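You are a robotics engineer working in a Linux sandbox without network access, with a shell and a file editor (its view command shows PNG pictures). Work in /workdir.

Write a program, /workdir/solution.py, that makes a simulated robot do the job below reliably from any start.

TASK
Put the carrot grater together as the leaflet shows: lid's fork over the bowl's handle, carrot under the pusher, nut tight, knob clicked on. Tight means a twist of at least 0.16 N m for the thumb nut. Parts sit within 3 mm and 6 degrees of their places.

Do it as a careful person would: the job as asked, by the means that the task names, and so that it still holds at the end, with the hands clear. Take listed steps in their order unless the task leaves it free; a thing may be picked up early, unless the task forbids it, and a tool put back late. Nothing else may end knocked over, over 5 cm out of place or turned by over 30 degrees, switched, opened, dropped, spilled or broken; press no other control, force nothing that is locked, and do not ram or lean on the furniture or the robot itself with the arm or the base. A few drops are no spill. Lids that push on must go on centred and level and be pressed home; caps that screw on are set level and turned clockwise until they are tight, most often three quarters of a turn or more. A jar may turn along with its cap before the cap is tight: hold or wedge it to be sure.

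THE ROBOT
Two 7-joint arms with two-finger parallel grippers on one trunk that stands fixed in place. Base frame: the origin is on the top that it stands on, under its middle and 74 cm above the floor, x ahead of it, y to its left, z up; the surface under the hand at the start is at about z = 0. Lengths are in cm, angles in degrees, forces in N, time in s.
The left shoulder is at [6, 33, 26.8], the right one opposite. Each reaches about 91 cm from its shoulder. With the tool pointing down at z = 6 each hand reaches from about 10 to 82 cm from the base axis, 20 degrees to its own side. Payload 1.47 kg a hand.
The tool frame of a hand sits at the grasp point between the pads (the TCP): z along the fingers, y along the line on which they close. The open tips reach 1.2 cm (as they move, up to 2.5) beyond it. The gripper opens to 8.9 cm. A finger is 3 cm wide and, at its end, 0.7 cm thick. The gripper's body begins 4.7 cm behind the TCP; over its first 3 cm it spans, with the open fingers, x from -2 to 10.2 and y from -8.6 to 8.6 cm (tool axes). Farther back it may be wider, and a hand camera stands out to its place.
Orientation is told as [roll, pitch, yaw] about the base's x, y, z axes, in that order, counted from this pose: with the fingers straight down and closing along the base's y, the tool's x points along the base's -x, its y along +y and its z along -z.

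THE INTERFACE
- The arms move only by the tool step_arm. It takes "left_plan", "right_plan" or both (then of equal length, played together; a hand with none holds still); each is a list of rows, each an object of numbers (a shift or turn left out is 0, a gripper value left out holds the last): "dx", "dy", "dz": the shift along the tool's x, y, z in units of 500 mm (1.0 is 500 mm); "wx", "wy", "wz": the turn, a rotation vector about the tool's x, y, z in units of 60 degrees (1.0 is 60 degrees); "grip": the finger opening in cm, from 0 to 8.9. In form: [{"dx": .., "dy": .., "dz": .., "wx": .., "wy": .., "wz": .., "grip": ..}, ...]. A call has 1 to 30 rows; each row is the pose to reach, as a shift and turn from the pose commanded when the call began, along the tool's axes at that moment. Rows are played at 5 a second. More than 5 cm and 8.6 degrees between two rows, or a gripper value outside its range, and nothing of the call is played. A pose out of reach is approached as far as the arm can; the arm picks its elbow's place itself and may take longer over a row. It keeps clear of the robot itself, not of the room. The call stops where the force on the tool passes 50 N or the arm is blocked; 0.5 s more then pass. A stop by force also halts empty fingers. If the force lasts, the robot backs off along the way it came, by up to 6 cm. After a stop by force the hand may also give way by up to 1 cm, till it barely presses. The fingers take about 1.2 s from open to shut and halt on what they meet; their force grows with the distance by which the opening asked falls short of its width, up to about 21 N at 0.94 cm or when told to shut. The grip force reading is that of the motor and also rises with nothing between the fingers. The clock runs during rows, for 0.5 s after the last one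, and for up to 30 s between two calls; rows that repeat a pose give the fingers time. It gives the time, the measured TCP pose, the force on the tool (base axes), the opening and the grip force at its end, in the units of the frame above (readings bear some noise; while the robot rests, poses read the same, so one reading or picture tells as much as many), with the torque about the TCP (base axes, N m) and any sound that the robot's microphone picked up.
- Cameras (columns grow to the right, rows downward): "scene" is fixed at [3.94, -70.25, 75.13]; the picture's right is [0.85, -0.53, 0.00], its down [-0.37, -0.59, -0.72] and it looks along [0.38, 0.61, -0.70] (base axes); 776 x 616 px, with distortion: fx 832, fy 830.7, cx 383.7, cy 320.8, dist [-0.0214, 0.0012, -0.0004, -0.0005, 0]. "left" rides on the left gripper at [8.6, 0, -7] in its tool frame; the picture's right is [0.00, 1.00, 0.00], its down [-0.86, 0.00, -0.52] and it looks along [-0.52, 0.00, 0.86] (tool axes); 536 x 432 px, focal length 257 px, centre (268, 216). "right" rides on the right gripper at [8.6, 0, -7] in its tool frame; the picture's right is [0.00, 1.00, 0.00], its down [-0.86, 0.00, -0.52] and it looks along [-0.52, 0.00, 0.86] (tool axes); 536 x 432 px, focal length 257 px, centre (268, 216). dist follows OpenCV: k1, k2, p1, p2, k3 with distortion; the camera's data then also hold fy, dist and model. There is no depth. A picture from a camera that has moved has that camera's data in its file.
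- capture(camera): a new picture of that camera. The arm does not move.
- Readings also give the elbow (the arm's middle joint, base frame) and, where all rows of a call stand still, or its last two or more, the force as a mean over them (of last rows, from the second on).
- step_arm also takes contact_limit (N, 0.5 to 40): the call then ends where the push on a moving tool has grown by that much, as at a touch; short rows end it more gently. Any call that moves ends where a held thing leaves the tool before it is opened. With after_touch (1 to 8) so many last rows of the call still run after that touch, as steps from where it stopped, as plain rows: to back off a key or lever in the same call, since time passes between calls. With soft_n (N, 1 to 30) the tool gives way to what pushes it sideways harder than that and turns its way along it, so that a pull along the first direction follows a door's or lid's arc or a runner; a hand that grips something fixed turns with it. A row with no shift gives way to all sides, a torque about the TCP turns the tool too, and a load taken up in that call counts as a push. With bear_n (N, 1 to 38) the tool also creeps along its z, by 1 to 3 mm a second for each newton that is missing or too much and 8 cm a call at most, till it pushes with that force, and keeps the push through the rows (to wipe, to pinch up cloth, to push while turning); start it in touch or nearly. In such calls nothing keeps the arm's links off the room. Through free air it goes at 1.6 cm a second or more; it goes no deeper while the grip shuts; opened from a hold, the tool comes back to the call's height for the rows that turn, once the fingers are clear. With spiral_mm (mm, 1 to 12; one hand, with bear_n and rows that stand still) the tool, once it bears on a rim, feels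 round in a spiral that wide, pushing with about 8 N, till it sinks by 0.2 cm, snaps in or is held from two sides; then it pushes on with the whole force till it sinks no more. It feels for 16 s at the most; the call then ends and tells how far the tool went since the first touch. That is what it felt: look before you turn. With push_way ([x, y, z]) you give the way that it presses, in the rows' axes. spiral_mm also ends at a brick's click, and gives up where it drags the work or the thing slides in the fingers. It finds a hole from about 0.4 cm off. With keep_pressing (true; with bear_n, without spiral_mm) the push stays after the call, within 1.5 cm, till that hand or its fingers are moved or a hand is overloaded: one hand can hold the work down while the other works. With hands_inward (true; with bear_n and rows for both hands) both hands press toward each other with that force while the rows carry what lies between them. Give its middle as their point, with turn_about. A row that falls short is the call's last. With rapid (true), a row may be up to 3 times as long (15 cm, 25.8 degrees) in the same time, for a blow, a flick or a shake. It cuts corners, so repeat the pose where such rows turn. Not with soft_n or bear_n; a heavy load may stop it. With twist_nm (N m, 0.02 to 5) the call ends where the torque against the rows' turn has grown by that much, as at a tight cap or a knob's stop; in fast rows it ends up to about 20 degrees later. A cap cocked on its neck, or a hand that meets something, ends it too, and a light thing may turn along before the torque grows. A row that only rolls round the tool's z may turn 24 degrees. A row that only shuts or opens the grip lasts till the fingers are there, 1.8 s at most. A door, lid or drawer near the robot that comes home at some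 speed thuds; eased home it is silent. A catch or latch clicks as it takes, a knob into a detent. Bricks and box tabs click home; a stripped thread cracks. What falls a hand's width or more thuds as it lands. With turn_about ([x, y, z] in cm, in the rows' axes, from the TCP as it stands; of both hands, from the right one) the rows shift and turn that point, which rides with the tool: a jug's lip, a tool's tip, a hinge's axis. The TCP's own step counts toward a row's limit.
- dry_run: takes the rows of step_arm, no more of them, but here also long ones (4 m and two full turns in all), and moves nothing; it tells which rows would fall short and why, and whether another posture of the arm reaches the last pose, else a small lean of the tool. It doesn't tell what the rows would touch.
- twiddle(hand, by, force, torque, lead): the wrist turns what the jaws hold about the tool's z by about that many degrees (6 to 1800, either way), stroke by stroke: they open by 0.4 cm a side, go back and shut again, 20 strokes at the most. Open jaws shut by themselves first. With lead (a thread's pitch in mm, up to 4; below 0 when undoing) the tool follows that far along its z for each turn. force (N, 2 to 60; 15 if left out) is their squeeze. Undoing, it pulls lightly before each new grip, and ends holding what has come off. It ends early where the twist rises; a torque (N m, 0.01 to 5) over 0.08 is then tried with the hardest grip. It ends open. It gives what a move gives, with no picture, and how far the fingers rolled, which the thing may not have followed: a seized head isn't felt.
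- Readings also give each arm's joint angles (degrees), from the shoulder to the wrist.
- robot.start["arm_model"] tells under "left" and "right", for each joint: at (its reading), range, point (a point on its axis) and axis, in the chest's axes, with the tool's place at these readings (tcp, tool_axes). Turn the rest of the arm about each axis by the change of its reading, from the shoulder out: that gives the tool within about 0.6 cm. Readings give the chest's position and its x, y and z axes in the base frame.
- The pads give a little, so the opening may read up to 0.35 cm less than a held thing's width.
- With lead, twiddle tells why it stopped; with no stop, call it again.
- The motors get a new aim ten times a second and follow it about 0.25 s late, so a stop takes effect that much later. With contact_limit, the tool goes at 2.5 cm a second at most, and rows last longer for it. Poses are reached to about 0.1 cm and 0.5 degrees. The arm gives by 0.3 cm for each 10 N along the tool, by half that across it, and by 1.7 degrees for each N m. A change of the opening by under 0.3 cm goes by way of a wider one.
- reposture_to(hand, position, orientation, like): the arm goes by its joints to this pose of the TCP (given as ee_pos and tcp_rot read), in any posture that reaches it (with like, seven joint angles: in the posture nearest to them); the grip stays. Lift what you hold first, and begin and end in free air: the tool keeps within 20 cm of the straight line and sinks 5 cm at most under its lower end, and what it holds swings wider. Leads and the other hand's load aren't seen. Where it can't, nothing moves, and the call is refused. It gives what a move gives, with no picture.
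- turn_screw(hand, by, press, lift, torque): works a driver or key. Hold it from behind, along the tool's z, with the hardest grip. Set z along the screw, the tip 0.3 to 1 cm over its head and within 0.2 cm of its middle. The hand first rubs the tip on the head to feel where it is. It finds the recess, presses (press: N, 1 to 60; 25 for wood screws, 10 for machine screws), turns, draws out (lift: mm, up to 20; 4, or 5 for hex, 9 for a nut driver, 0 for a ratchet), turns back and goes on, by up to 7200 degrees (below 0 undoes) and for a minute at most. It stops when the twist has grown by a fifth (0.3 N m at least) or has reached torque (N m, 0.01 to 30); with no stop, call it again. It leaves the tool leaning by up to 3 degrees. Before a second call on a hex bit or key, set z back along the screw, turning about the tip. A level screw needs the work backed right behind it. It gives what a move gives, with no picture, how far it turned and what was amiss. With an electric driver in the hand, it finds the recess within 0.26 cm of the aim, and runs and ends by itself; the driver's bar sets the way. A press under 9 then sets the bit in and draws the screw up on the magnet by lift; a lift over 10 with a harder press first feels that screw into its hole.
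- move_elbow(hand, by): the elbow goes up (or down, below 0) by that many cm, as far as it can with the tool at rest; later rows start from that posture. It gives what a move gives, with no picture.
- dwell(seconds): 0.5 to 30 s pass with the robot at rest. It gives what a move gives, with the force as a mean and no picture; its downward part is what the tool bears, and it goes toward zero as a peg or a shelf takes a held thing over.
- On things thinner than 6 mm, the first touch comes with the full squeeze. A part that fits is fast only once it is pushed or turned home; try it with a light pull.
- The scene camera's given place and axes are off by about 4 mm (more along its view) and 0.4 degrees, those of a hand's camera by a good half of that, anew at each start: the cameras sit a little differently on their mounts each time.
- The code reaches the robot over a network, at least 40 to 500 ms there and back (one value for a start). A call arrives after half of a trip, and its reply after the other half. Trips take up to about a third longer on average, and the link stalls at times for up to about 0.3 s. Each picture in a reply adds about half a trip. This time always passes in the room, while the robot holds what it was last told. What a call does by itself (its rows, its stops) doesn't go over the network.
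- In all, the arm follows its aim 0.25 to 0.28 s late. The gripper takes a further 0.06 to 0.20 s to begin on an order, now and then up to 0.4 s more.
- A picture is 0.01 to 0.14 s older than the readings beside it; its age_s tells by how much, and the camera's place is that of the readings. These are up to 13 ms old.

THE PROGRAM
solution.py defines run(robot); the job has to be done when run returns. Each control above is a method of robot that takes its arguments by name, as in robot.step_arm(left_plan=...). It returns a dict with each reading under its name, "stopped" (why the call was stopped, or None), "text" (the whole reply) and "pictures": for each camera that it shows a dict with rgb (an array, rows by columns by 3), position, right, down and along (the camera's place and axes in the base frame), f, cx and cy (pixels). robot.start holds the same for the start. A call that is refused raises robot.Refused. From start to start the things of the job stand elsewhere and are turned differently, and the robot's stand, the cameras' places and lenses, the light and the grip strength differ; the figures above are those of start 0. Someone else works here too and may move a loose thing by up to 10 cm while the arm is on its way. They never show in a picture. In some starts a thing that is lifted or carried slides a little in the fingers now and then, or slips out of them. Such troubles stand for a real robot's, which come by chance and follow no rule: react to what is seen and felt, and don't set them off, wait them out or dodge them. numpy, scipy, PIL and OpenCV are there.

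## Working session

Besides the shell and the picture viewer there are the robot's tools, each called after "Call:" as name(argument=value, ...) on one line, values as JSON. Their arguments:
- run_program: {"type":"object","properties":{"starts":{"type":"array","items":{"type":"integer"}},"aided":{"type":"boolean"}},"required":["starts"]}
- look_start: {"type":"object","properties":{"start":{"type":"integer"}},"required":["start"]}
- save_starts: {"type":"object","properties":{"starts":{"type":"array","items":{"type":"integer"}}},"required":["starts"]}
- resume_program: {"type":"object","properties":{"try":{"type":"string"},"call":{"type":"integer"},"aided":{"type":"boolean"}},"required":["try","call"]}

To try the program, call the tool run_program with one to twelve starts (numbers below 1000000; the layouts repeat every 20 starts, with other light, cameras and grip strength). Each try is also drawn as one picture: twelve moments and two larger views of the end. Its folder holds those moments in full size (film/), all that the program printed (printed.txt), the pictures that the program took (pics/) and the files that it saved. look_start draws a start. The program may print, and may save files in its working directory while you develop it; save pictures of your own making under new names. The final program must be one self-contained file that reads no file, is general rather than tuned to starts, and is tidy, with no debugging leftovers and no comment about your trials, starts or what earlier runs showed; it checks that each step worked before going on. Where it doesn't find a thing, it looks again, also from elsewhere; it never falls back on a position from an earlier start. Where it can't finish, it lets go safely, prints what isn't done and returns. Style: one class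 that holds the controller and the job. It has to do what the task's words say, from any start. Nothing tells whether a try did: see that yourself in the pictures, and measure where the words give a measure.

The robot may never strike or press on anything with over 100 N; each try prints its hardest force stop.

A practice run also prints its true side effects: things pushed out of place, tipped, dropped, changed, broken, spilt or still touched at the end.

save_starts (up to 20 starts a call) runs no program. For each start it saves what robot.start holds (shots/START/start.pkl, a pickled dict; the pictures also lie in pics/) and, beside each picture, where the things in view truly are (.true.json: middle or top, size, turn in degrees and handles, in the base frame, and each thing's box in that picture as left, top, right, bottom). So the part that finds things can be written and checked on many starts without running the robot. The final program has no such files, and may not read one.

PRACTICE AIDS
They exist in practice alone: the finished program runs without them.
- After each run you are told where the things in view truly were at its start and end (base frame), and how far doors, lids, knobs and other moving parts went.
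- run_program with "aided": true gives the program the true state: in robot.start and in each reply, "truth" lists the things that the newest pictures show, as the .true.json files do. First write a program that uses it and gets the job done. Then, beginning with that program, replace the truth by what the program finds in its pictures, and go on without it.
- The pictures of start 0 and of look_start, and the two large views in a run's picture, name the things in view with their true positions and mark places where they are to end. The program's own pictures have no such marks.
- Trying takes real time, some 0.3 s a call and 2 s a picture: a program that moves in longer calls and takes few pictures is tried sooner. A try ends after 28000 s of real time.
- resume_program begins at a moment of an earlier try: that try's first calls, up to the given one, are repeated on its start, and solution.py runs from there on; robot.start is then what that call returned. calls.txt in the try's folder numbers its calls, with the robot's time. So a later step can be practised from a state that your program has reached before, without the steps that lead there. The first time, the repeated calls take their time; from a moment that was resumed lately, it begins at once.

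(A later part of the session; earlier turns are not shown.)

```bash
cd /workdir && cat src/b_models.py src/e_grasps.py
```

```text
# ---------------------------------------------------------------- the grater
# A part's z axis runs up from its foot. The bowl's handle, the lid's fork and the crank's arm
# point along x. `seat` is the part's place in the frame of the bowl.

def part(form, sign, period, leans=(), pinches=(), seat=(0, 0, 0), key=None, catches=()):
    """A part, and how it is found, held and put in.

    sign: a round patch (colour, place, radius) that gives it away in a picture.
    period: it looks the same every so many degrees; 0 if it is round.
    leans: the angles at which it can rest when toppled, each with the angle to set it down at on a detour.
    pinches: where it can be held. It is put in by the first.
    key: the part and the period that it has to be lined up with.
    catches: the heights over the seat where it can catch, and the part that it must meet there.
    """
    return Record(form=form, sign=sign, period=period, leans={0: 0, **dict(leans)}, pinches=pinches,
                  seat=pose(seat), key=key, catches=catches)


def waist(width, low, high, tips, x=0.):
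    """An upright cylinder for the pads, which may end at one of the heights `tips`."""
    return Record(width=width, low=low, high=high, tips=tips, x=x)


LOBES = [radius * spin(45 * i + angle)[:2, 0]
         for i in range(8) for radius, angle in ((1.28, -7), (1.28, 7), (1.15, 22.5))]
CHUTE_X, PIN_X = -4.615, 5.84

PARTS = {
    'bowl': part(
        shape(rod(WHITE, 8.013, .56, 6.53, 7.634), rod(WHITE, 7.68, .56, 1.03), rod(STEEL, .472, 1.03, 3.94),
              block(GREEN, (8, 10.79), (-.844, .844), (5.065, 6.43))),
        sign=(STEEL, (0, 0, 5.5), 7.5), period=360),
    'spindle': part(
        shape(rod(WHITE, 1.12, 0, 3.75), rod(WHITE, 1.8, 3.75, 3.97), square(WHITE, .58, 3.97, 5.2),
              rod(WHITE, .57, 5.2, 12.83), square(STEEL, .398, 12.83, 14.05), rod(STEEL, .255, 14.05, 15.38)),
        sign=(WHITE, (0, 0, 3.3), 1.5), period=90, leans={97.7: 97.7},
        pinches=(waist(1.16, 5.6, 12.8, (9.2, 7.5)), waist(2.24, 0, 3.75, (.3, -.7))),
        seat=(0, 0, .8), catches=((3.21, 'bowl'),)),
    'disc': part(
        shape(rod(STEEL, 6.97, 0, .31), rod(ORANGE, 1.495, .31, 1.52), marks=[square(ORANGE, .624, 1.52, 1.52)]),
        sign=(ORANGE, (0, 0, .9), 1.5), period=90, pinches=(waist(3, .31, 1.52, (.5,)),),
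        seat=(0, 0, 4.8), key=('spindle', 90),
        catches=((11.38, 'spindle'), (10.05, 'spindle'), (8.83, 'spindle'), (1.5, 'spindle'))),
    'lid': part(
        shape(rod(GREEN, 1.95, 1.61, 5.45, 1.62, CHUTE_X), rod(GREEN, 1.195, 1.61, 2.82, .665),
              block(GREEN, (8.14, 9.63), (-1.485, 1.485), (1.29, 1.62)),
              block(GREEN, (8.45, 9.63), (1.1, 1.485), (.07, 1.29)),
              block(GREEN, (8.45, 9.63), (-1.485, -1.1), (.07, 1.29)), rod(CLEAR, 8.23, 1.2, 1.61)),
        sign=(GREEN, (CHUTE_X, 0, 3.5), 1.9), period=360, pinches=(waist(3.74, 1.61, 5.45, (1.95,), CHUTE_X),),
        seat=(0, 0, 5.4), key=('bowl', 360),
        catches=((10.8, 'spindle'), (9.58, 'spindle'), (8.25, 'spindle'), (7.03, 'spindle'), (1.1, 'bowl'))),
    'carrot': part(
        shape(lathe(ORANGE, [(0, 0), (1.24, 0), (1.4, 3.8), (0, 3.8)])),
        sign=(ORANGE, (0, 0, 1.9), 1.4), period=0, leans={87.6: 87.6, 180: 87.6},
        pinches=(waist(2.78, 0, 3.8, (2.2, 1.5)), waist(2.7, 0, 3.8, (1,))),
        seat=(CHUTE_X, 0, 5.11), catches=((5.74, 'lid'),)),
    'pusher': part(
        shape(rod(WHITE, 1.5, .12, 3.18), lathe(WHITE, [(0, 3.18), (1.9, 3.18), (1.85, 4.35), (0, 4.35)])),
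        sign=(WHITE, (0, 0, 2.5), 1.7), period=0, leans={82.8: 82.8, 180: 82.8},
        pinches=(waist(3.8, 3.18, 4.35, (2.6, 2.2)), waist(3, .12, 3.18, (.6,))),
        seat=(CHUTE_X, 0, 8.91), catches=((1.82, 'lid'),)),
    'crank': part(
        shape(rod(ORANGE, 1.185, 0, 1.49), block(ORANGE, (.9, 6.66), (-.67, .67), (.16, 1.085)),
              rod(STEEL, .335, 1.085, 2.57, x=PIN_X), marks=[square(ORANGE, .427, 1.49, 1.49)]),
        sign=(ORANGE, (0, 0, .8), 1.2), period=360, leans={90: 35, 170.5: 68},
        pinches=(waist(2.38, 0, 1.49, (.25,)), waist(.67, 1.085, 2.57, (1.3,), PIN_X),
                 waist(1.34, .16, 1.085, (.25, -.7), 5.5)),
        seat=(0, 0, 13.6), key=('spindle', 90), catches=((2.58, 'spindle'), (1.25, 'spindle'))),
    'nut': part(
        shape(prism(BLACK, LOBES, 0, 1.4), marks=[rod(BLACK, .32, 1.39, 1.4)]),
        sign=(BLACK, (0, 0, .7), 1.2), period=45, leans={90: 35, 180: 90},
        pinches=(waist(2.48, 0, 1.4, (.25, -.5)),), seat=(0, 0, 15.6), catches=((.58, 'spindle'),)),
    'knob': part(
        shape(lathe(GREEN, [(.46, 0), (1.075, 0), (1.075, 1.8), (1.18, 2.48), (.84, 3.04), (0, 3.04), (0, 1.5),
                            (.46, 1.5)])),
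        sign=(GREEN, (0, 0, 1.7), 1.15), period=0, leans={87.5: 87.5, 180: 87.5},
        pinches=(waist(2.34, 1.2, 2.7, (.8, .4)), waist(2.15, 0, 1.8, (.6,))),
        seat=(PIN_X, 0, 14.7), catches=((1.47, 'crank'),)),
}

# How far built-in parts can shift and turn between two looks.
PLAY = {'bowl': (.05, .05, .003, .001, .001, .3), 'spindle': (.01, .01, .1, .25, .25, 5),
        'lid': (.05, .05, .05, .2, .2, .5), 'crank': (.03, .03, .03, 1, 1, 3)}


# ---------------------------------------------------------------- the robot and the room

BASES = {'left': np.array([6., 33, 0]), 'right': np.array([6., -33, 0])}
CAMERA = pose((8.6, 0, -7)) @ pose(turn=(0, -31.15, 0)) @ spin(90)
WIDE = 8.9
MIDDLE = np.array([38., 0, 0])      # the part of the table that both arms reach with ease


def fingertip(opening):
    """How far the fingers reach beyond the TCP."""
    return np.sqrt(5.5 ** 2 - (opening / 2 - .8) ** 2) - 3


def fingers(opening):
    """The fingers as the hand's camera sees them."""
    end, blocks = fingertip(opening), []
    for side in (-1, 1):
        for wide, thick, ahead, behind in ((1.55, .8, .05, 3.9), (1.4, 1.5, -.9, 9), (1.4, 4.5, -4.8, 9)):
            ys = sorted((side * opening / 2, side * (opening / 2 + thick)))
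            blocks.append(block(FINGER, (-wide, wide), ys, (end - behind, end + ahead)))
    return shape(*blocks)


def beads(start, end, radius):
    """Balls (x, y, z, radius) along a line."""
    count = int(np.ceil(length(np.subtract(end, start)) / radius / 1.2)) + 1
    return np.c_[np.linspace(start, end, count), np.full(count, radius)]


def hand_balls(opening, slack=0.):
    """Balls that fill the hand and the wrist, in the frame of the tool. They swell by `slack` for each cm."""
    end, half = fingertip(opening), opening / 2
    finger = [beads((x, half + .35, end - .35), (x, half + .35, end - 1.2), .35) for x in np.linspace(-1.2, 1.2, 5)]
    finger += [beads((x, half + .7, end - 1.7), (x, half + .7, end - 5), .7) for x in (-.85, 0, .85)]
    finger += [beads((0, half + 1.4, end - 5), (0, half + 4, end - 8), 1.4),
               beads((0, half + 4, end - 8), (0, 4, -7.5), 1.5),
               beads((.6, 3, -7.3), (.3, 2.5, -11), 3), beads((0, 1.7, -12), (0, 1.3, -16), 4.2)]
    finger = np.concatenate(finger)
    balls = np.concatenate([
        finger, finger * (1, -1, 1, 1), beads((.6, 0, -7.3), (.3, 0, -11), 3),
        beads((-4.2, 0, -10), (-4.2, 0, -11), 2.8), beads((9.3, 0, -8.6), (9.3, 0, -8.6), 2.8),
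        beads((8, 0, -9.7), (3.7, 0, -12.5), 1.6), beads((0, 0, -18), (0, 0, -27), 5.2)])
    balls[:, 3] += slack * np.minimum(end - balls[:, 2], 12)
    return balls


def load_balls(form, place):
    """Balls that fill a part down to its foot."""
    points = form.edges[:, 0]
    points = np.concatenate([points] + [points * (share, share, 0) for share in np.linspace(.1, 1, 8)])
    points = np.unique(np.round(points), axis=0)
    return np.c_[apply(place, points), np.full(len(points), .5)]


POST = shape(rod(NOTHING, 6, 0, 100))
ARM_FOOT = shape(rod(NOTHING, 6.4, 0, 1.5), rod(NOTHING, 5, 1.5, 16), rod(NOTHING, 7, 16, 30))
FIXTURES = [(POST, pose())] + [(ARM_FOOT, pose(base)) for base in BASES.values()]

# These share the bowl's axes. The board's frame lies under the bowl, the leaflet's on its lower edge.
TOP = shape(block(GROUND, (-59, 59), (-45, 35), (-4, -1)))
BOARD = shape(block(GROUND, (-31, 31), (-18, 14), (-1, 0)))
PEG = shape(block(GROUND, (-27, -26), (8.5, 9.5), (0, 2.8)))
WALL = shape(block(NOTHING, (-90, 90), (35, 40), (-1, 120)), block(NOTHING, (-90, 90), (7, 35), (64, 120)))
LEAFLET = shape(block(WHITE, (-21, 21), (0, 30), (0, 0)))
LEAFLET_BULK = shape(block(NOTHING, (-21, 21), (0, 30), (-12, -.05)))
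LEAFLET_PLACE = pose((0, 15.9, -.4), (60, 0, 0))

# ---------------------------------------------------------------- grasps

# How much room a grasp leaves: off other things, between the open fingers, and for the rest of the hand.
CARE = (Record(margin=.7, spare=2.2, slack=.07, cost=0), Record(margin=.4, spare=2, slack=.025, cost=.2),
        Record(margin=.1, spare=1.2, slack=0, cost=.8))


def holds(pinch, toppled):
    """Ways to hold a part with the camera toward its x axis: their cost, and the tool in its frame."""
    end, axis = fingertip(pinch.width), np.arange(pinch.low, pinch.high, .05)[:, None] * UP
    tilts = (35, 45, 55, 70, 90, 110, 125, 135) if toppled else (0, 15, 30, 40, 50)
    for tilt, tip in product(np.unique(np.outer(tilts, (-1, 1))), pinch.tips):
        for past in (.8, .4, 0, -.4) if toppled else (min(abs(tilt) / 40, .75), -.4) if tilt else (0,):
            middle = (-past * np.sign(tilt), 0, tip + 1.5 * abs(np.sin(np.radians(tilt))))
            hold = pose(middle) @ attitude(0, tilt) @ pose(-end * UP)
            across, _, along = apply(inverse(hold), axis).T
            contact = .05 * ((abs(across) < 1.5) & (along < end - .1) & (along > end - 3.5)).sum()
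            look = apply(hold, CAMERA[:3, 3]) - middle
            end_on = abs(look[2]) > .94 * length(look)      # the camera couldn't tell how the part leans
            if contact > .5:
                yield .4 / contact + .02 * pinch.tips.index(tip) + .5 * end_on + .5 * (past < 0), hold


def tip_height(pinch, grip):
    """The height of the fingers' lowest corner over the foot of a held part."""
    end = fingertip(pinch.width)
    return apply(inverse(grip), [(-1.5, 0, end), (1.5, 0, end)])[:, 2].min()


def slant(tools):
    """The cost of a hand that leans, and more so if that puts its camera low."""
    tilt = np.degrees(np.arccos(np.clip(-tools[..., 2, 2], -1, 1)))
    return np.where(tilt < 68, .3 * (tilt / 45) ** 2 + .2 * (tools[..., 2, 0] < -.1), np.inf)


def grasps(kind, pinch, start, goals, ground, others, reluctance, fits):
    """Grasps that take a part from `start` to one of the `goals`, the easiest first.

    The hand may come close to the `ground` but should keep off the `others`.
    `reluctance(hand, tool)` adds to the cost of a grasp.
    `fits(hand, balls, grip, goal)` tells whether there is room for the hand at a goal.
    """
    def upper_side(place, hold):
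        return bearing(place[2, :2]) + 180 * (hold[0, 2] > 0)

    costs, options, done = [], [], set()
    rolls = lying(goals[0]) and kind.period != 360
    for cost, hold in holds(pinch, lean(start) > 45):
        for turn, hand in product([upper_side(start, hold)] if lying(start) else range(0, 360, 15), BASES):
            grasp = pose((pinch.x, 0, 0), (0, 0, turn)) @ hold
            if np.isfinite(slant(start @ grasp)):
                rolled = np.array(goals) @ spin((upper_side(goals[0], hold) - turn) * rolls)
                total = (cost + reluctance(hand, start @ grasp) + strain(hand, start @ grasp)
                         + strain(hand, rolled @ grasp) + slant(rolled @ grasp))
                costs.append([total + care.cost for care in CARE])
                options.append((hand, grasp, rolled))
    costs, itself = np.array(costs), [(kind.form, start)]
    hover = max(apply(start, kind.form.edges[:, 0])[:, 2].max() / 2, 5)
    balls = [[hand_balls(pinch.width + spare, care.slack) for spare in (.5, 1, care.spare)] for care in CARE]

    @cache
    def room(option, level):
        (hand, grasp, _), (narrow, _, wide) = options[option], balls[level]
        tools = [raised(start @ grasp, height) for height in (0, 1, 2.5, hover)]
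        return (clearance(hand, tools[0], narrow, ground + itself) > .1
                and clearance(hand, tools, wide, others) > CARE[level].margin
                and clearance(hand, tools, wide, ground + itself) > .1)

    for index in np.argsort(costs, axis=None)[:np.isfinite(costs).sum()]:
        option, level, goal = np.unravel_index(index, costs.shape)
        hand, grasp, rolled = options[option]
        if option not in done and room(option, level) and fits(hand, balls[level][1], inverse(grasp), rolled[goal]):
            done.add(option)
            yield Record(hand=hand, pinch=pinch, opening=pinch.width + CARE[level].spare, grip=inverse(grasp),
                         tool=start @ grasp, hover=raised(start @ grasp, hover), goal=rolled[goal],
                         cost=costs[option, level, goal])


def free_places(kind, place, ground, others):
    """For each of the roomiest spots on the board and the table, the poses in which a part can lie there."""
    def crowding(spot):
        return length(spot - MIDDLE) / 10 - gap(spot[None], np.array([kind.form.radius + 5]), others)

    middle = apply(place, kind.form.middle)
    for spot in sorted(np.array(list(product(range(22, 56, 3), range(-21, 22, 3), middle[2:]))), key=crowding):
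        places = []
        for turn in range(0, 360, 30):
            turned = pose(spot, (0, 0, turn)) @ pose(-middle) @ place
            heights, balls = ground_under(kind, turned, ground), load_balls(kind.form, turned)
            if np.ptp(heights) < .5 and gap(balls[:, :3], balls[:, 3], others) > 2:
                places.append(raised(turned, heights.max()))
        if places:
            yield places


def shoves(kind, place, ground, others):
    """Ways for shut fingers to push a part along the ground. Those that leave it freest cost least."""
    points, middle = apply(place, kind.form.edges[:, 0]), apply(place, kind.form.middle)
    level, balls = min(points[:, 2].min(), 1), hand_balls(0, .025)
    obstacles = others + (ground[1:] if level < .5 else [])
    for angle in range(0, 360, 15):
        way, aside = spin(angle)[:3, :2].T
        gaps = [gap(points + distance * way, np.zeros(len(points)), obstacles) for distance in range(7)]
        remoteness = length(middle + 6 * way - MIDDLE)
        if min(gaps) < min(gaps[0] - .15, .5) or remoteness > max(length(middle - MIDDLE), 28):
            continue
        rear = ((middle - points) @ way)[abs((middle - points) @ aside) < 2].max(initial=.6)
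        behind = (middle - (rear + 1.4) * way) * (1, 1, 0) + (level + .4) * UP
        for hand, side, tilt, offset in product(BASES, (-90, 90), (-30, -15, 0, 15, 30), (-1, 0, 1)):
            tip = behind + offset * aside + 1.5 * abs(np.sin(np.radians(tilt))) * UP
            start = pose(tip) @ attitude(angle + side, tilt) @ pose(-fingertip(0) * UP)
            hover, end = raised(start, 5), nudged(start, 6.7 * way)
            cost = remoteness / 10 - gaps[-1] / 2 + abs(offset) + slant(start) + strain(hand, start)
            if (np.isfinite(cost) and clearance(hand, line(start, end, 1), balls, ground + others) > .2
                    and clearance(hand, line(hover, start, 1), balls, ground + others + [(kind.form, place)]) > .2):
                yield Record(hand=hand, hover=hover, start=start, end=end, cost=cost)
```

```bash
cd /workdir && cat src/c_vision.py; cat dev/g3.py; cat dev/t_log.py dev/t_drop.py
```

```text
# ---------------------------------------------------------------- colours

def hues(rgb):
    """Redness, blueness and lightness, as logarithms."""
    red, green, blue = np.moveaxis(np.log(np.maximum(rgb, 0) + 6), -1, 0)
    return np.stack([red - green, blue - green, (red + green + blue) / 3], axis=-1)


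def table_tint(views):
    """The hues of the table top as one camera shows them: common ones, at a set distance from the board's wood."""
    samples = np.concatenate([hues(view.rgb[::4, ::4]).reshape(-1, 3) for view in views])
    samples = samples[samples[:, 2] > np.median(samples[:, 2]) - .7]
    counts, reds, blues = np.histogram2d(*samples[:, :2].T, 200, [(-1, 1)] * 2)
    both = cv2.GaussianBlur(counts, (0, 0), 1.5) * np.roll(cv2.GaussianBlur(counts, (0, 0), 4), (-30, 29), (0, 1))
    red, blue = np.unravel_index(both.argmax(), both.shape)
    return np.median(samples[length(samples[:, :2] - (reds[red], blues[blue])) < .04], axis=0)


def likeness(rgb, tint):
    """How well each pixel suits each of the colours, from 0 to 1."""
    def over(value, softness):
        return np.clip(.5 + value / softness, 0, 1)

    red, blue, light = np.moveaxis(hues(rgb) - tint, -1, 0)
    orange = over(np.maximum(red - .44, .845 * red + .535 * blue - .22), .08)
    green = over(-red - .3 * blue - .08, .08)
    table = over(.055 - np.hypot(red, blue), .04)
    wood = over(red - blue - .47, .08) * (1 - orange) * (1 - green)
    grey = 1 - np.maximum.reduce([orange, green, table, wood])
    dark = np.maximum(grey * over(-.05 - light, .5), over(-1.2 - light, .3) * (1 - orange) * (1 - green))
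    pale, shade = grey * over(light + .85, .2), grey * over(-.55 - light, .3)
    return np.stack([np.ones_like(grey), pale, grey, dark, orange, green, grey, dark, wood + table + shade])


# ---------------------------------------------------------------- fitting models to pictures
# A view holds the picture (`rgb`), the camera (`eye`, `focal`, `centre`), the `doubt` in its mount,
# the pose of its hand (`tool`) and the other things that stood around then (`scene`).

def altered(view, **changes):
    return Record(**{**vars(view), **changes})


def tinted(view, tint):
    """The view with its colours sorted out."""
    return altered(view, tint=tint, suits=np.float16(likeness(cv2.GaussianBlur(view.rgb, (0, 0), .7), tint)))


def project(view, points):
    local = apply(inverse(view.eye), points)
    return view.focal * local[..., :2] / np.maximum(local[..., 2:], .1) + view.centre, local


def sight(view, pixels):
    rays = np.c_[(pixels - view.centre) / view.focal, np.ones(len(pixels))] @ view.eye[:3, :3].T
    return rays / length(rays)[:, None]


def in_picture(view, pixels, margin):
    """The lowest rows don't count: they can show the camera's housing."""
    return ((pixels > margin) & (pixels < np.multiply(view.rgb.shape[1::-1], (1, .9)) - margin)).all(axis=-1)


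def outline(view, form, place):
    """The edges of a thing that a view should show: where, and between which colours."""
    eye = apply(inverse(place), view.eye[:3, 3])
    edges = np.concatenate([form.edges] + [np.reshape(s.contour(eye), (-1, 4, 3)) for s in form.drawn])
    facing = np.einsum('nij,nj->ni', edges[:, 2:], eye - edges[:, 0]) > 0
    crease = facing.all(axis=1) & ((edges[:, 2] * edges[:, 3]).sum(axis=1) < .85)
    lifted = edges[:, 0] + .012 * (edges[:, 2:] * facing[..., None]).sum(axis=1)
    pixels = project(view, apply(place, edges[:, 0]))[0]
    steps = project(view, apply(place, edges[:, 0] + edges[:, 1] * .1))[0] * 10 - pixels * 10
    keep = (crease | (facing[:, 0] != facing[:, 1])) & in_picture(view, pixels, 4)
    points, pixels, steps = edges[keep, 0], pixels[keep], steps[keep]
    normals = steps[:, ::-1] * (1, -1) / (length(steps)[:, None] + 1e-9)
    direct = apply(place, lifted[keep]) - view.eye[:3, 3]
    rays = np.r_[direct / length(direct)[:, None],
                 sight(view, pixels - 1.5 * normals), sight(view, pixels + 1.5 * normals)]
    depth, colours = (a.reshape(3, -1) for a in cast([(form, place)] + view.scene, view.eye[:3, 3], rays))
    shown = (depth[0] > length(direct) - .03) & ~(depth[1:] < length(direct) - 2.5).any(axis=0)
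    return Record(points=points[shown], pixels=pixels[shown], normals=normals[shown],
                  weights=np.minimum(length(steps[shown]) / 2, 1.5), sides=colours[1:, shown].T)


def find_edges(view, edges, reach):
    """The best few edges in the picture across each expected edge: their offsets and quality."""
    offsets = np.arange(-reach - 2.5, reach + 2.6, .5)
    across, along = edges.normals[:, None], edges.normals[:, None, ::-1] * (1, -1)
    strip = 0
    for aside in (-1.2, 0, 1.2):
        spots = (edges.pixels[:, None] + offsets[:, None] * across + aside * along).astype(np.float32)
        strip = strip + cv2.remap(view.rgb, spots, None, cv2.INTER_CUBIC, borderMode=cv2.BORDER_REPLICATE) / 3
    slope = length(strip[:, 3:-1] - strip[:, 1:-3] + (strip[:, 4:] - strip[:, :-4]) / 2) / 2
    before, here, after = slope[:, 2:-4], slope[:, 3:-3], slope[:, 4:-2]
    peak = (here > before) & (here >= after)
    found = offsets[5:-5] + .25 * (before - after) / np.minimum(before - 2 * here + after, -1e-6)
    quality = peak * here ** 2 / (here ** 2 + (3 + .025 * strip[:, 5:-5].mean(axis=2)) ** 2)
    suits, row = .3 + .7 * likeness(strip, view.tint), np.arange(len(strip))
    sides = np.where(edges.sides == WHITE, STEEL, edges.sides)
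    quality *= suits[sides[:, 0], row, 1:-9] * suits[sides[:, 1], row, 9:-1]
    best = np.argsort(-quality / (1 + (found / reach) ** 2), axis=1)[:, :4]
    return np.take_along_axis(found, best, 1), np.take_along_axis(quality, best, 1)


def edge_equations(view, edges, found, place, blur):
    """Normal equations that pull a thing (first six unknowns) and the camera onto found edges."""
    points = apply(place, edges.points)
    pixels, local = project(view, points)
    misses = found[0] - ((pixels - edges.pixels) * edges.normals).sum(axis=1)[:, None]
    beliefs = found[1] * np.exp(-.5 * (misses / blur) ** 2)
    total = beliefs.sum(axis=1)
    miss, weights = (beliefs * misses).sum(axis=1) / (total + 1e-9), edges.weights * total / (total + .15)
    pull = np.c_[edges.normals, -(edges.normals * local[:, :2]).sum(axis=1) / local[:, 2]]
    pull *= view.focal / local[:, 2:]
    outer = pull @ view.eye[:3, :3].T
    slopes = np.c_[outer, np.radians(np.cross(points - place[:3, 3], outer)),
                   -pull, -np.radians(np.cross(local, pull))]
    weighted = slopes.T * weights / blur ** 2
    return weighted @ slopes, weighted @ miss, edges.weights @ beliefs.max(axis=1)


def fit(form, guess, views, spread, reach=6, pads=None):
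    """Moves a thing from `guess` onto the edges in the views.

    `spread` is the doubt in the guess along and about the outer axes. A held thing is placed in the
    frame of the hand, and its spread refers to the frame `pads`. `support` is the share of the edges
    that the pictures bear out, and `remount` corrects the camera's mount.
    """
    measure = np.eye(12)
    if pads is not None:
        measure[:3, :3] = measure[3:6, 3:6] = pads[:3, :3].T
        measure[:3, 3:6] = np.radians(np.cross(pads[:3, 3] - guess[:3, 3], pads[:3, :3].T))
    prior = measure.T @ np.diag(1 / np.square(np.r_[spread, [views[0].doubt] * 6])) @ measure
    place, remount = guess, pose()
    for reach in [reach] + [r for r in (6, 2.5) if r < reach]:
        traced = []
        for view in views:
            frame = pose() if pads is None else view.tool
            edges = outline(altered(view, eye=view.eye @ remount), form, frame @ place)
            if len(edges.points):
                traced.append((view, inverse(frame) @ view.eye, edges, find_edges(view, edges, reach)))
        for blur in np.geomspace(reach / 2, max(reach / 6, .7), 7):
            matrix, vector, seen = prior, prior @ np.r_[change(place, guess), change(remount, pose())], 0.
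            for view, eye, edges, found in traced:
                terms = edge_equations(altered(view, eye=eye @ remount), edges, found, place, blur)
                matrix, vector, seen = matrix + terms[0], vector + terms[1], seen + terms[2]
            steps = np.linalg.solve(matrix, vector).reshape(4, 3)
            place, remount = nudged(place, *steps[:2]), remount @ pose(*steps[2:])
    expected = sum(edges.weights.sum() for _, _, edges, _ in traced)
    return Record(pose=place, remount=remount, support=seen / (expected + 3), expected=expected)


def best(fits):
    return max(fits, key=lambda result: result.support)


def pad_frame(pinch, grip):
    """Where the pads touch a held part, with y from pad to pad and z along the part."""
    axis = apply(grip, [(pinch.x, 0, z) for z in np.linspace(pinch.low, pinch.high, 20)])
    middle = axis[length(axis - (fingertip(pinch.width) - 1) * UP).argmin()]
    return pose(middle, (0, np.degrees(np.arctan2(grip[0, 2], grip[2, 2])), 0))


def squeezed(pinch, grip):
    """A grip as the pads leave it: they centre the part and set it straight between them."""
    pads = pad_frame(pinch, grip)
    straighten = about(pads[:3, 3], np.degrees(np.cross(grip[:3, 2], pads[:3, 2])))
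    return pose((0, -pads[1, 3], 0)) @ straighten @ grip


def fit_held(form, pinch, grip, views, odds):
    """Fits a held part. It has slid along the pads or swung about them if that fits better by the `odds`."""
    def slid(slide):
        return fit(form, slide @ grip, views, (.4, .03, .4, .7, 6, 4), 14, pad_frame(pinch, slide @ grip))

    pads, down = pad_frame(pinch, grip), CAMERA[:3, 1]
    firm = fit(form, grip, views, (.02, .02, .02, .3, .3, .3), pads=pads)
    slides = [pose(), pose(.6 * down), pose(-.6 * down)] + [about(pads[:3, 3], (0, turn, 0)) for turn in (-8, 8)]
    loose = best(map(slid, slides))
    if loose.support < .45:
        loose = best([loose] + [slid(pose(-depth * grip[:3, 2])) for depth in np.arange(.8, form.radius, .8)])
    return loose if loose.support > odds * firm.support else firm


# ---------------------------------------------------------------- finding things

def staged(view, scene):
    """The view with more things in it. A coarse grid holds their `depth` and their `known` colour."""
    row, column = np.mgrid[2:view.rgb.shape[0]:4, 2:view.rgb.shape[1]:4]
    met = cast(scene, view.eye[:3, 3], sight(view, np.c_[column.ravel(), row.ravel()]))
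    depth, colour = (values.reshape(row.shape) for values in met)
    return altered(view, scene=view.scene + scene, depth=np.minimum(depth, view.depth),
                   known=np.where(depth < view.depth, colour, view.known))


def screened(view, colour):
    """The view with the `open` pixels: those where a thing of that colour would stand out."""
    alike = (colour,) if colour in (ORANGE, GREEN, BLACK) else (WHITE, STEEL, CLEAR)
    free = ~np.isin(view.known, (NOTHING, FINGER) + alike)
    free = cv2.erode(np.uint8(free), np.ones((3, 3)))
    return altered(view, open=cv2.resize(free, view.rgb.shape[1::-1], interpolation=cv2.INTER_NEAREST) > 0)


def match(kind, places, views, blank=0):
    """For each pose: how well a part covers its own colours in the views, and stands out from them.

    Where the views can't tell, the result is `blank`.
    """
    form, every = kind.form, len(kind.form.edges) // 150 + 1
    inner = (form.edges[:, 0] - .15 * form.edges[:, 2:].sum(axis=1))[::every]
    points = places[:, None, :3, 3] + inner @ places[:, :3, :3].transpose(0, 2, 1)
    around = np.array([spin(angle)[:2, 0] for angle in range(0, 360, 15)])
    colours = np.r_[form.colours[::every], [kind.sign[0]] * len(around)]
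    weights = np.bincount(form.colours[::every])[form.colours[::every]] ** -.7
    weights = np.r_[weights / weights.sum(), [-.6 / len(around)] * len(around)]
    total, count = .3 * blank, .3
    for view in views:
        pixels = project(view, points)[0]
        halo = np.take_along_axis(pixels, (pixels @ around.T).argmax(axis=1)[..., None], 1) + 5 * around
        pixels = np.concatenate([pixels, halo], axis=1)
        inside = in_picture(view, pixels, 1)
        column, row = np.moveaxis(np.int32(pixels + .5) * inside[..., None], -1, 0)
        inside &= view.open[row, column]
        total = total + (view.suits[colours, row, column] * inside) @ weights
        count = count + inside @ np.maximum(weights, 0)
    return total / count


def patches(view, colour, radius):
    """Rays through round patches of a colour, about `radius` wide, and the height of the ground."""
    mask = np.uint8((view.suits[colour] > .5) & view.open)
    _, labels, stats, _ = cv2.connectedComponentsWithStats(1 - mask, connectivity=4)
    mask[stats[labels, cv2.CC_STAT_AREA] < 60 * radius ** 2] = 1
    width = cv2.GaussianBlur(cv2.distanceTransform(mask, cv2.DIST_L2, 5), (0, 0), 1)
    row, column = np.nonzero((width == cv2.dilate(width, np.ones((9, 9)))) & (width > 2))
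    rays, reach = sight(view, np.c_[column, row]), view.depth[row // 4, column // 4]
    size = width[row, column] * reach / view.focal / radius
    good = (size > .45) & (size < 1.9) & (rays[:, 2] < -.3)
    rays, centres = rays[good], sight(view, np.c_[column, row][good] // 4 * 4 + 2)
    return zip(rays, view.eye[2, 3] + reach[good] * centres[:, 2])


def orientations(kind, leans):
    """The ways in which a part can be turned at some leans, as far as they look different."""
    found = []
    for tip in leans:
        headings = range(0, 360 if tip % 180 else kind.period or 1, 10)
        rolls = range(0, 360 if tip % 180 and kind.period == 360 else 1, 30)
        found += [spin(heading) @ pose(turn=(0, tip, 0)) @ spin(roll) for heading, roll in product(headings, rolls)]
    return np.array(found)


def in_bowl(kind, bowl, views):
    """Guesses for the spindle in the bowl, where white is lost on white: it leans on the rim, or it stands."""
    shafts = [pose((7.8, 0, 7.15), (0, 0, aside)) @ pose(turn=(0, tip, 0)) @ pose(-along * UP)
              for aside, tip, along in product(range(-40, 41, 10), (50, 60, 70), (6, 8, 10, 12))]
    leaning = guesses(kind, views, [bowl @ spin(angle) @ shafts for angle in range(0, 360, 3)])
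    standing = [fit(kind.form, bowl @ pose((x, y, 1)), views, (1, 1, .1, .01, .01, 5), 14)
                for x, y in product(np.linspace(-5.6, 5.6, 9), repeat=2) if np.hypot(x, y) < 6.3]
    return leaning[:4] + [best(standing).pose]


def clear_height(kind, turned, spot):
    """How high a spot of a part is over the part's lowest point, for each way in which it is turned."""
    return -(turned[:, 2, :3] @ (np.r_[kind.form.edges[::3, 0], [(0, 0, 0)]] - spot).T).min(axis=1)


def stances(kind, angle):
    """The ways in which a part can rest at a lean."""
    turned = orientations(kind, [angle])
    heights = clear_height(kind, turned, kind.form.middle)
    return turned[heights < heights.min() + .15]


def candidates(kind, views, groups):
    """Batches of poses that put a part behind the patches of its colour. A group is some turns and a lift."""
    colour, spot, radius = kind.sign
    rays = [(view.eye[:3, 3], *patch) for view in views for patch in patches(view, colour, radius)]
    for turned, lift in groups:
        heights = lift + clear_height(kind, turned, spot)[:, None]
        for eye, ray, ground in rays:
            places = turned.copy()
            places[:, :3, 3] = eye + ray * (ground + heights - eye[2]) / ray[2] - turned[:, :3, :3] @ spot
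            yield places


def guesses(kind, views, batches):
    """The likeliest pose of each batch, the best first and without repeats."""
    found, kept = [], []
    for places in batches:
        scores = match(kind, places, views)
        found.append((scores.max(), places[scores.argmax()]))
    for score, place in sorted(found, key=lambda pair: -pair[0]):
        if score > .2 and all(length(place[:3, 3] - other[:3, 3]) > 1 or abs(lean(place) - lean(other)) > 8
                              for other in kept):
            kept.append(place)
    return kept


def best_views(form, place, views, count):
    """The views that show most of a thing."""
    def shown(view):
        pixels, local = project(view, apply(place, form.edges[::5, 0]))
        inside = in_picture(view, pixels, 4)
        column, row = np.int32(pixels[inside]).T // 4
        return ((view.depth[row, column] > length(local[inside]) - 3) / length(local[inside])).sum()

    return sorted(views, key=shown)[-count:]


def twins(kind, place, views):
    """The poses of a part that are easily taken for `place`."""
    middle = apply(place, kind.form.middle)
    if lying(place):
        return [place, about(middle, (0, 0, 180)) @ place]
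    if kind.period == 360:
        turned = np.array([place @ spin(angle) for angle in range(0, 360, 5)])
        return [place, turned[match(kind, turned, views).argmax()]]
    return [place @ spin(angle) for angle in np.arange(0, kind.period or 1, 23)]


def either_end(kind, place):
    """The pose, and the same upside down if the part can rest on either face."""
    flipped = place @ about(kind.sign[1], (180, 0, 0))
    return [place, flipped] if max(kind.leans) > 135 and not lying(place) else [place]


def ground_under(kind, place, scene):
    """The heights of what is under a part, counted from the part's lowest point."""
    middle, points = apply(place, kind.form.middle), apply(place, kind.form.edges[::7, 0])
    rays = (points - middle) * (.5, .5, 0) - 20 * UP
    depth = cast(scene, middle + 20 * UP, rays / length(rays)[:, None])[0]
    heights = middle[2] + 20 - 20 * depth / length(rays)
    return np.where(heights < middle[2] + 1, heights, -1).clip(-1) - min(points[:, 2].min(), place[2, 3])


def grounded(kind, place, view):
    """A part moved along the line of sight till it rests on what is under it."""
    way = apply(place, kind.form.middle) - view.eye[:3, 3]
    return nudged(place, way * ground_under(kind, place, view.scene[1:]).max().clip(-1.5, 1.5) / min(way[2], -3))


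def tilted(kind, place, angle):
    """A part tipped about its middle till it leans by an angle."""
    axis = np.cross(UP, place[:3, 2]) + (1e-6, 0, 0)
    return about(apply(place, kind.form.middle), axis / length(axis) * (angle - lean(place))) @ place


def rest_angle(kind, place):
    """The nearest of the angles at which a part can rest."""
    return min(kind.leans, key=lambda angle: abs(angle - lean(place)))


def rested(kind, place, scene):
    """The pose that a part falls into when it is let go."""
    place = tilted(kind, place, max(angle for angle in kind.leans if angle < lean(place) + 10))
    return raised(place, ground_under(kind, place, scene).max())


def borne(kind, place, scene):
    """Whether a part neither floats nor has sunk into the ground."""
    points = apply(place, kind.form.edges[:, 0])
    return gap(points, np.zeros(len(points)), scene) < .45 and ground_under(kind, place, scene).min() < .25


def rating(kind, result, views):
    """How far both edges and colours bear out a fit."""
    return result.support + .5 * match(kind, result.pose[None], views, .5)[0]


def settle(kind, guess, views):
    """Fits a part near a guess. It rests squarely on something unless it clearly looks tipped."""
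    def turned(places, spread):
        fits = [fit(kind.form, twin, views, spread) for place in places for twin in twins(kind, place, views)]
        return max(fits, key=lambda result: result.support - .04 * (lean(result.pose) > 135))

    views = [screened(view, kind.sign[0]) for view in views]
    first = fit(kind.form, guess, views, (.7, .7, .2, .01, .01, 5), 10).pose
    level = [grounded(kind, tilted(kind, end, rest_angle(kind, end)), views[-1]) for end in either_end(kind, first)]
    result = turned(level, (.3, .3, .02, .01, .01, 8))
    tipped = best(fit(kind.form, place, views, (.3, .3, .3, 4, 4, 5)) for place in (result.pose, first))
    far = np.radians(abs(lean(tipped.pose) - rest_angle(kind, tipped.pose))) * kind.form.radius > .6
    if tipped.support > (1.04 if far else 1.12) * result.support and borne(kind, tipped.pose, views[-1].scene[1:]):
        result = turned(either_end(kind, tipped.pose), (.2, .2, .2, 2, 2, 8))
    return altered(result, score=rating(kind, result, views))


def find(kind, views, fallen=False, bowl=None):
    """The best fit of a part anywhere in the views, or None. It may have `fallen` onto things, or into a `bowl`."""
    views, trials = [screened(view, kind.sign[0]) for view in views], []
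    likely = guesses(kind, views, candidates(kind, views, [(stances(kind, angle), 0) for angle in kind.leans]))[:9]
    if fallen:
        askew = orientations(kind, range(10, 180, 10))
        likely += guesses(kind, views, candidates(kind, views, [(askew, lift) for lift in (0, 2.5, 5)]))[:6]
    for guess in likely + ([] if bowl is None else in_bowl(kind, bowl, views)):
        near = best_views(kind.form, guess, views, 3)
        tilt = 5 if fallen else .01
        result = fit(kind.form, guess, near, (.7, .7, .3, tilt, tilt, 5), 6 + 2 * kind.sign[2])
        trials.append((rating(kind, result, near), result.pose, near))
    fits = [settle(kind, place, near) for _, place, near in sorted(trials, key=lambda trial: trial[0])[-3:]]
    return max(fits, key=lambda result: result.score, default=None)
import sys; sys.path.insert(0,'/workdir/dev')
from lib import *
exec(open('/workdir/src/f_job.py').read())
from multiprocessing import Pool
def TT(T): return f'{T[:3,3].round(1)} h{yaw(T @ attitude(0)):.0f} t{np.degrees(np.arctan2(-T[2, 0],-T[2,2])):.0f}'
def job(run,n):
    s=raw(run,n); j=GraterJob.__new__(GraterJob); j.ground=list(zip((TOP,BOARD),s.ground)); j.room=list(zip([f for f,_ in FIXTURES]+[PEG,WALL,LEAFLET_BULK],s.room)); j.places=dict(s.places)
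    j.aim=dict(PARKED); j.spoilt=[]; j.clues={}; j.park=lambda h:0; j.reaches=lambda h,*p:all(p); j.built=s.built
    return j
def first(run,name):
    import re
    L=open(f'/workdir/runs/{run}/log.txt').read(); return int(re.search(r'#(\d+)',L[L.index('> install '+name):]).group(1))
def put(j,name,turn,xy=None):
    k=PARTS[name]; p=pose(np.r_[j.places[name][:2,3] if xy is None else xy,5])@turn@pose(-k.form.middle)
    for _ in range(2): p=raised(p,ground_under(k,p,j.ground).max())
    j.places[name]=p
def chain_(j,n):
    o=f'{n} {PP(j.places[n])}:'
    for _ in range(3):
        t0=time.time()
        try: p=j.plan(n)
        except RuntimeError: o+=f' NONE ({time.time()-t0:.0f}s)'; break
        o+=f' | {p.hand[0]} w{p.pinch.width} s{p.opening-p.pinch.width:.1f} {TT(p.tool)} > {TT(p.stops[-1])} c{p.cost:.1f} ({time.time()-t0:.0f}s)'
        if not p.detour: break
        j.places[n]=rested(p.kind,p.goal,j.ground)
    return o
def one(a):
    run,name,h,side=a
    j=job(run,first(run,name))
    put(j,name,spin(h)@(pose(turn=(0,4.4,0))@pose(turn=(90*side,0,0)) if name=='crank' else pose(turn=(0,90,0))))
    return run+' '+chain_(j,name)
if __name__=='__main__':
    rng=np.random.default_rng(0)
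    A=[(run,name,rng.uniform(0,360),rng.choice([-1,1])) for name in sys.argv[1].split(',') for run in sys.argv[2:]]
    with Pool(2) as p:
        for o in p.imap(one,A): print(o,flush=True)
import pickle, time, functools, traceback
np.set_printoptions(precision=2, suppress=True, linewidth=200)
LOG = open('log.txt', 'w', buffering=1)
NAMES = {'bowl': 'grater bowl', 'spindle': 'drive spindle', 'disc': 'grating disc', 'lid': 'grater lid', 'carrot': 'carrot piece', 'pusher': 'food pusher', 'crank': 'crank arm', 'nut': 'thumb nut', 'knob': 'crank knob'}
_job = None; _depth = 0; _n = 0; _t0 = time.time(); STATS = {}; _cur = None
def P(T): return f'{T[:3, 3]} y{yaw(T):.1f} l{lean(T):.1f}'
def TT(T): return f'{T[:3, 3]} h{yaw(T @ attitude(0)):.0f} t{np.degrees(np.arctan2(-T[2, 0], -T[2, 2])):.0f}'
def log(*a): _print(f"{_job.readings['time']:6.1f}" + ' ' * _depth, *a, file=LOG)
_print = print
def print(*a, **k):
    _print(f"{_job.readings['time']:.0f}s", *a, **k); log('PRINT', *a)
def show(x):
    if isinstance(x, np.ndarray) and x.shape == (4, 4): return TT(x) if x[2, 2] < -.3 else P(x)
    if isinstance(x, (list, tuple)): return f'<{len(x)}>'
    if isinstance(x, Record):
        if hasattr(x, 'support'): return f'fit({P(x.pose)} s{x.support:.2f} e{x.expected:.0f}' + (f' sc{x.score:.2f})' if hasattr(x, 'score') else ')')
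        if hasattr(x, 'hover'): return f'plan({x.hand} {TT(x.tool)} -> {TT(x.stops[-1])} spare {x.opening - x.pinch.width:.1f} cost {x.cost:.1f}{" DETOUR" * x.detour})'
        return 'rec'
    return f'{x:.2f}' if isinstance(x, float) else str(x)
def wrap(name, enter=False, extra=None, quiet=None):
    f = getattr(GraterJob, name, None) or globals()[name]
    @functools.wraps(f)
    def g(*a, **k):
        global _depth, _cur
        if name == 'install': _cur = a[1]
        args = ' '.join(show(x) for x in a if not isinstance(x, GraterJob))
        if enter: log('>', name, args)
        _depth += 1
        try: r = f(*a, **k)
        finally: _depth -= 1
        if not (quiet and quiet(r, *a, **k)) and (not enter or r is not None or extra): log(name, '' if enter else args, '=', show(r), extra(r, *a, **k) if extra else '')
        return r
    if hasattr(GraterJob, name): setattr(GraterJob, name, g)
    else: globals()[name] = g
_last = []
_fit = fit
def fit(*a, **k):
    r = _fit(*a, **k); _last.append(r); del _last[:-12]; return r
_best = best
def best(fits):
    r = _best(fits); _last.append(r); return r
for n in 'shove survey install pick insert search tighten look_over find_grater set_down press_home cage screw let_go point_crank withdraw'.split():
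    if hasattr(GraterJob, n): wrap(n, True)
for n in 'plan locate sits swing_crank'.split(): wrap(n)
wrap('settle', quiet=lambda *a: _cur is None)
for n in 'refit height_over_seat'.split(): wrap(n, extra=lambda *a: show(_last[-1]))
wrap('reaches', quiet=lambda r, *a: r, extra=lambda r, j, h, *legs: [len(l) for l in legs])
wrap('travel', extra=lambda r, j, h, *a, **k: f"J {np.round(j.readings[h + '_joint angles']).astype(int)} elbow z {j.readings[h + '_elbow'][2]}", quiet=lambda r, j, h, *a, **k: j.readings[h + '_elbow'][2] > 48)
wrap('calibrate', extra=lambda r, j, h, s: f"{change(CAMERA, j.mount[h])} {P(j.places['bowl'])}")
wrap('set_grip', extra=lambda r, j, h, o: f"{j.opening(h)} F {j.readings[h + '_gripper_force']}", quiet=lambda r, j, h, o: o > 0)
def pe(r, j, h, poses, **k):
    R = j.readings; t = [l for l in R['text'].split('\n') if l.startswith('heard')]
    if j.load and 'contact_limit' in k and not r: STATS[j.load.name] = STATS.get(j.load.name, 0) + 1
    return f"{k or ''} at {TT(j.tool(h))} off {change(j.tool(h), poses[-1])[:3]} F {R[h + '_wrist_force']} T {R[h + '_torque']} g {j.opening(h)} {(R['stopped'] or '').replace('the force on the tool changed by as much as was asked', 'touch')[:45]} {t or ''}" + (f' H {j.load_offset()}' if j.load else '')
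wrap('play', extra=pe, quiet=lambda r, j, h, poses, **k: r and k.get('contact_limit', 9) > 4 and 'heard' not in j.readings['text'] and not (j.opening(h) < 2.7 and not j.load and abs(j.readings[h + '_torque'][2]) > .06))
for n in ('wiggle', 'ease'): wrap(n, extra=lambda r, j: f"H {j.load_offset()} F {j.readings[j.load.hand + '_wrist_force']} bias {j.load.bias} {j.readings['stopped'] or ''}")
wrap('fit_held', extra=lambda r, f, p, g, v, o: f'moved {change(g, r.pose)}')
_snap = GraterJob.snapshot
def snap(j, hand):
    global _n
    out = {}; cap = j.robot.capture
    class R:
        def __getattr__(s, k): return getattr(robot0, k)
        def capture(s, **k): out.update(cap(**k)); return out
    robot0 = j.robot; j.robot = R()
    try: shot = _snap(j, hand)
    finally: j.robot = robot0
    _n += 1
    d = dict(vars(shot), rgb=np.uint8(shot.rgb), mount=dict(j.mount), tint=dict(j.tint), places=dict(j.places), built=list(j.built), truth=out.get('truth'),
             ground=[p for _, p in j.ground], room=[p for _, p in j.room], load=j.load and (j.load.name, j.load.grip))
    pickle.dump(d, open(f's{_n:03d}.pkl', 'wb'))
    log(f'#{_n}', hand, TT(shot.tool), *[f"TRUE {t['centre']} y{t['yaw']} t{t['tilt']}" for t in out.get('truth') or [] if t['name'] == NAMES.get(_cur)])
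    return shot
GraterJob.snapshot = snap
def run(robot):
    global _job
    _job = GraterJob(robot)
    try: _job.run()
    except Exception: log(traceback.format_exc()); _print(traceback.format_exc()[-600:])
    _print('touches', STATS, 'real', round(time.time() - _t0))
_insert = GraterJob.insert
_todo = None
def insert_(j):
    global _todo, _rng
    if _todo is None:
        _rng = np.random.default_rng(int(abs(j.robot.start['right_ee_pos'][0] * 100 + j.robot.start['left_ee_pos'][1] * 1e4 + j.robot.start['pictures']['scene']['position'][0] * 1e5)))
        _todo = list(_rng.choice(STEPS, 2, replace=False, p=np.array([2, 1, 1, 1, 1, 4, 2, 2]) / 14))
    load = j.load
    if load.name in _todo and j.robot.start.get('truth'):
        _todo.remove(load.name)
        poses = j.loaded_way(load, j.aim[load.hand], j.load_goal(load.kind.catches[0][0] + 1.5) @ inverse(load.grip), 1)
        n = min(int(_rng.uniform(2, 24)), len(poses) - 2)
        j.play(load.hand, poses[:n])
        print(f'TEST DROP {load.name} from {P(j.tool(load.hand) @ load.grip)}')
        j.set_grip(load.hand, load.pinch.width + .8)
        j.robot.dwell(seconds=1)
        j.move(load.hand, raised(j.aim[load.hand], 1), 1) if False else None
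        j.set_grip(load.hand, 0)
        j.play(load.hand, poses[n:])
    _insert(j)
GraterJob.insert = insert_
```

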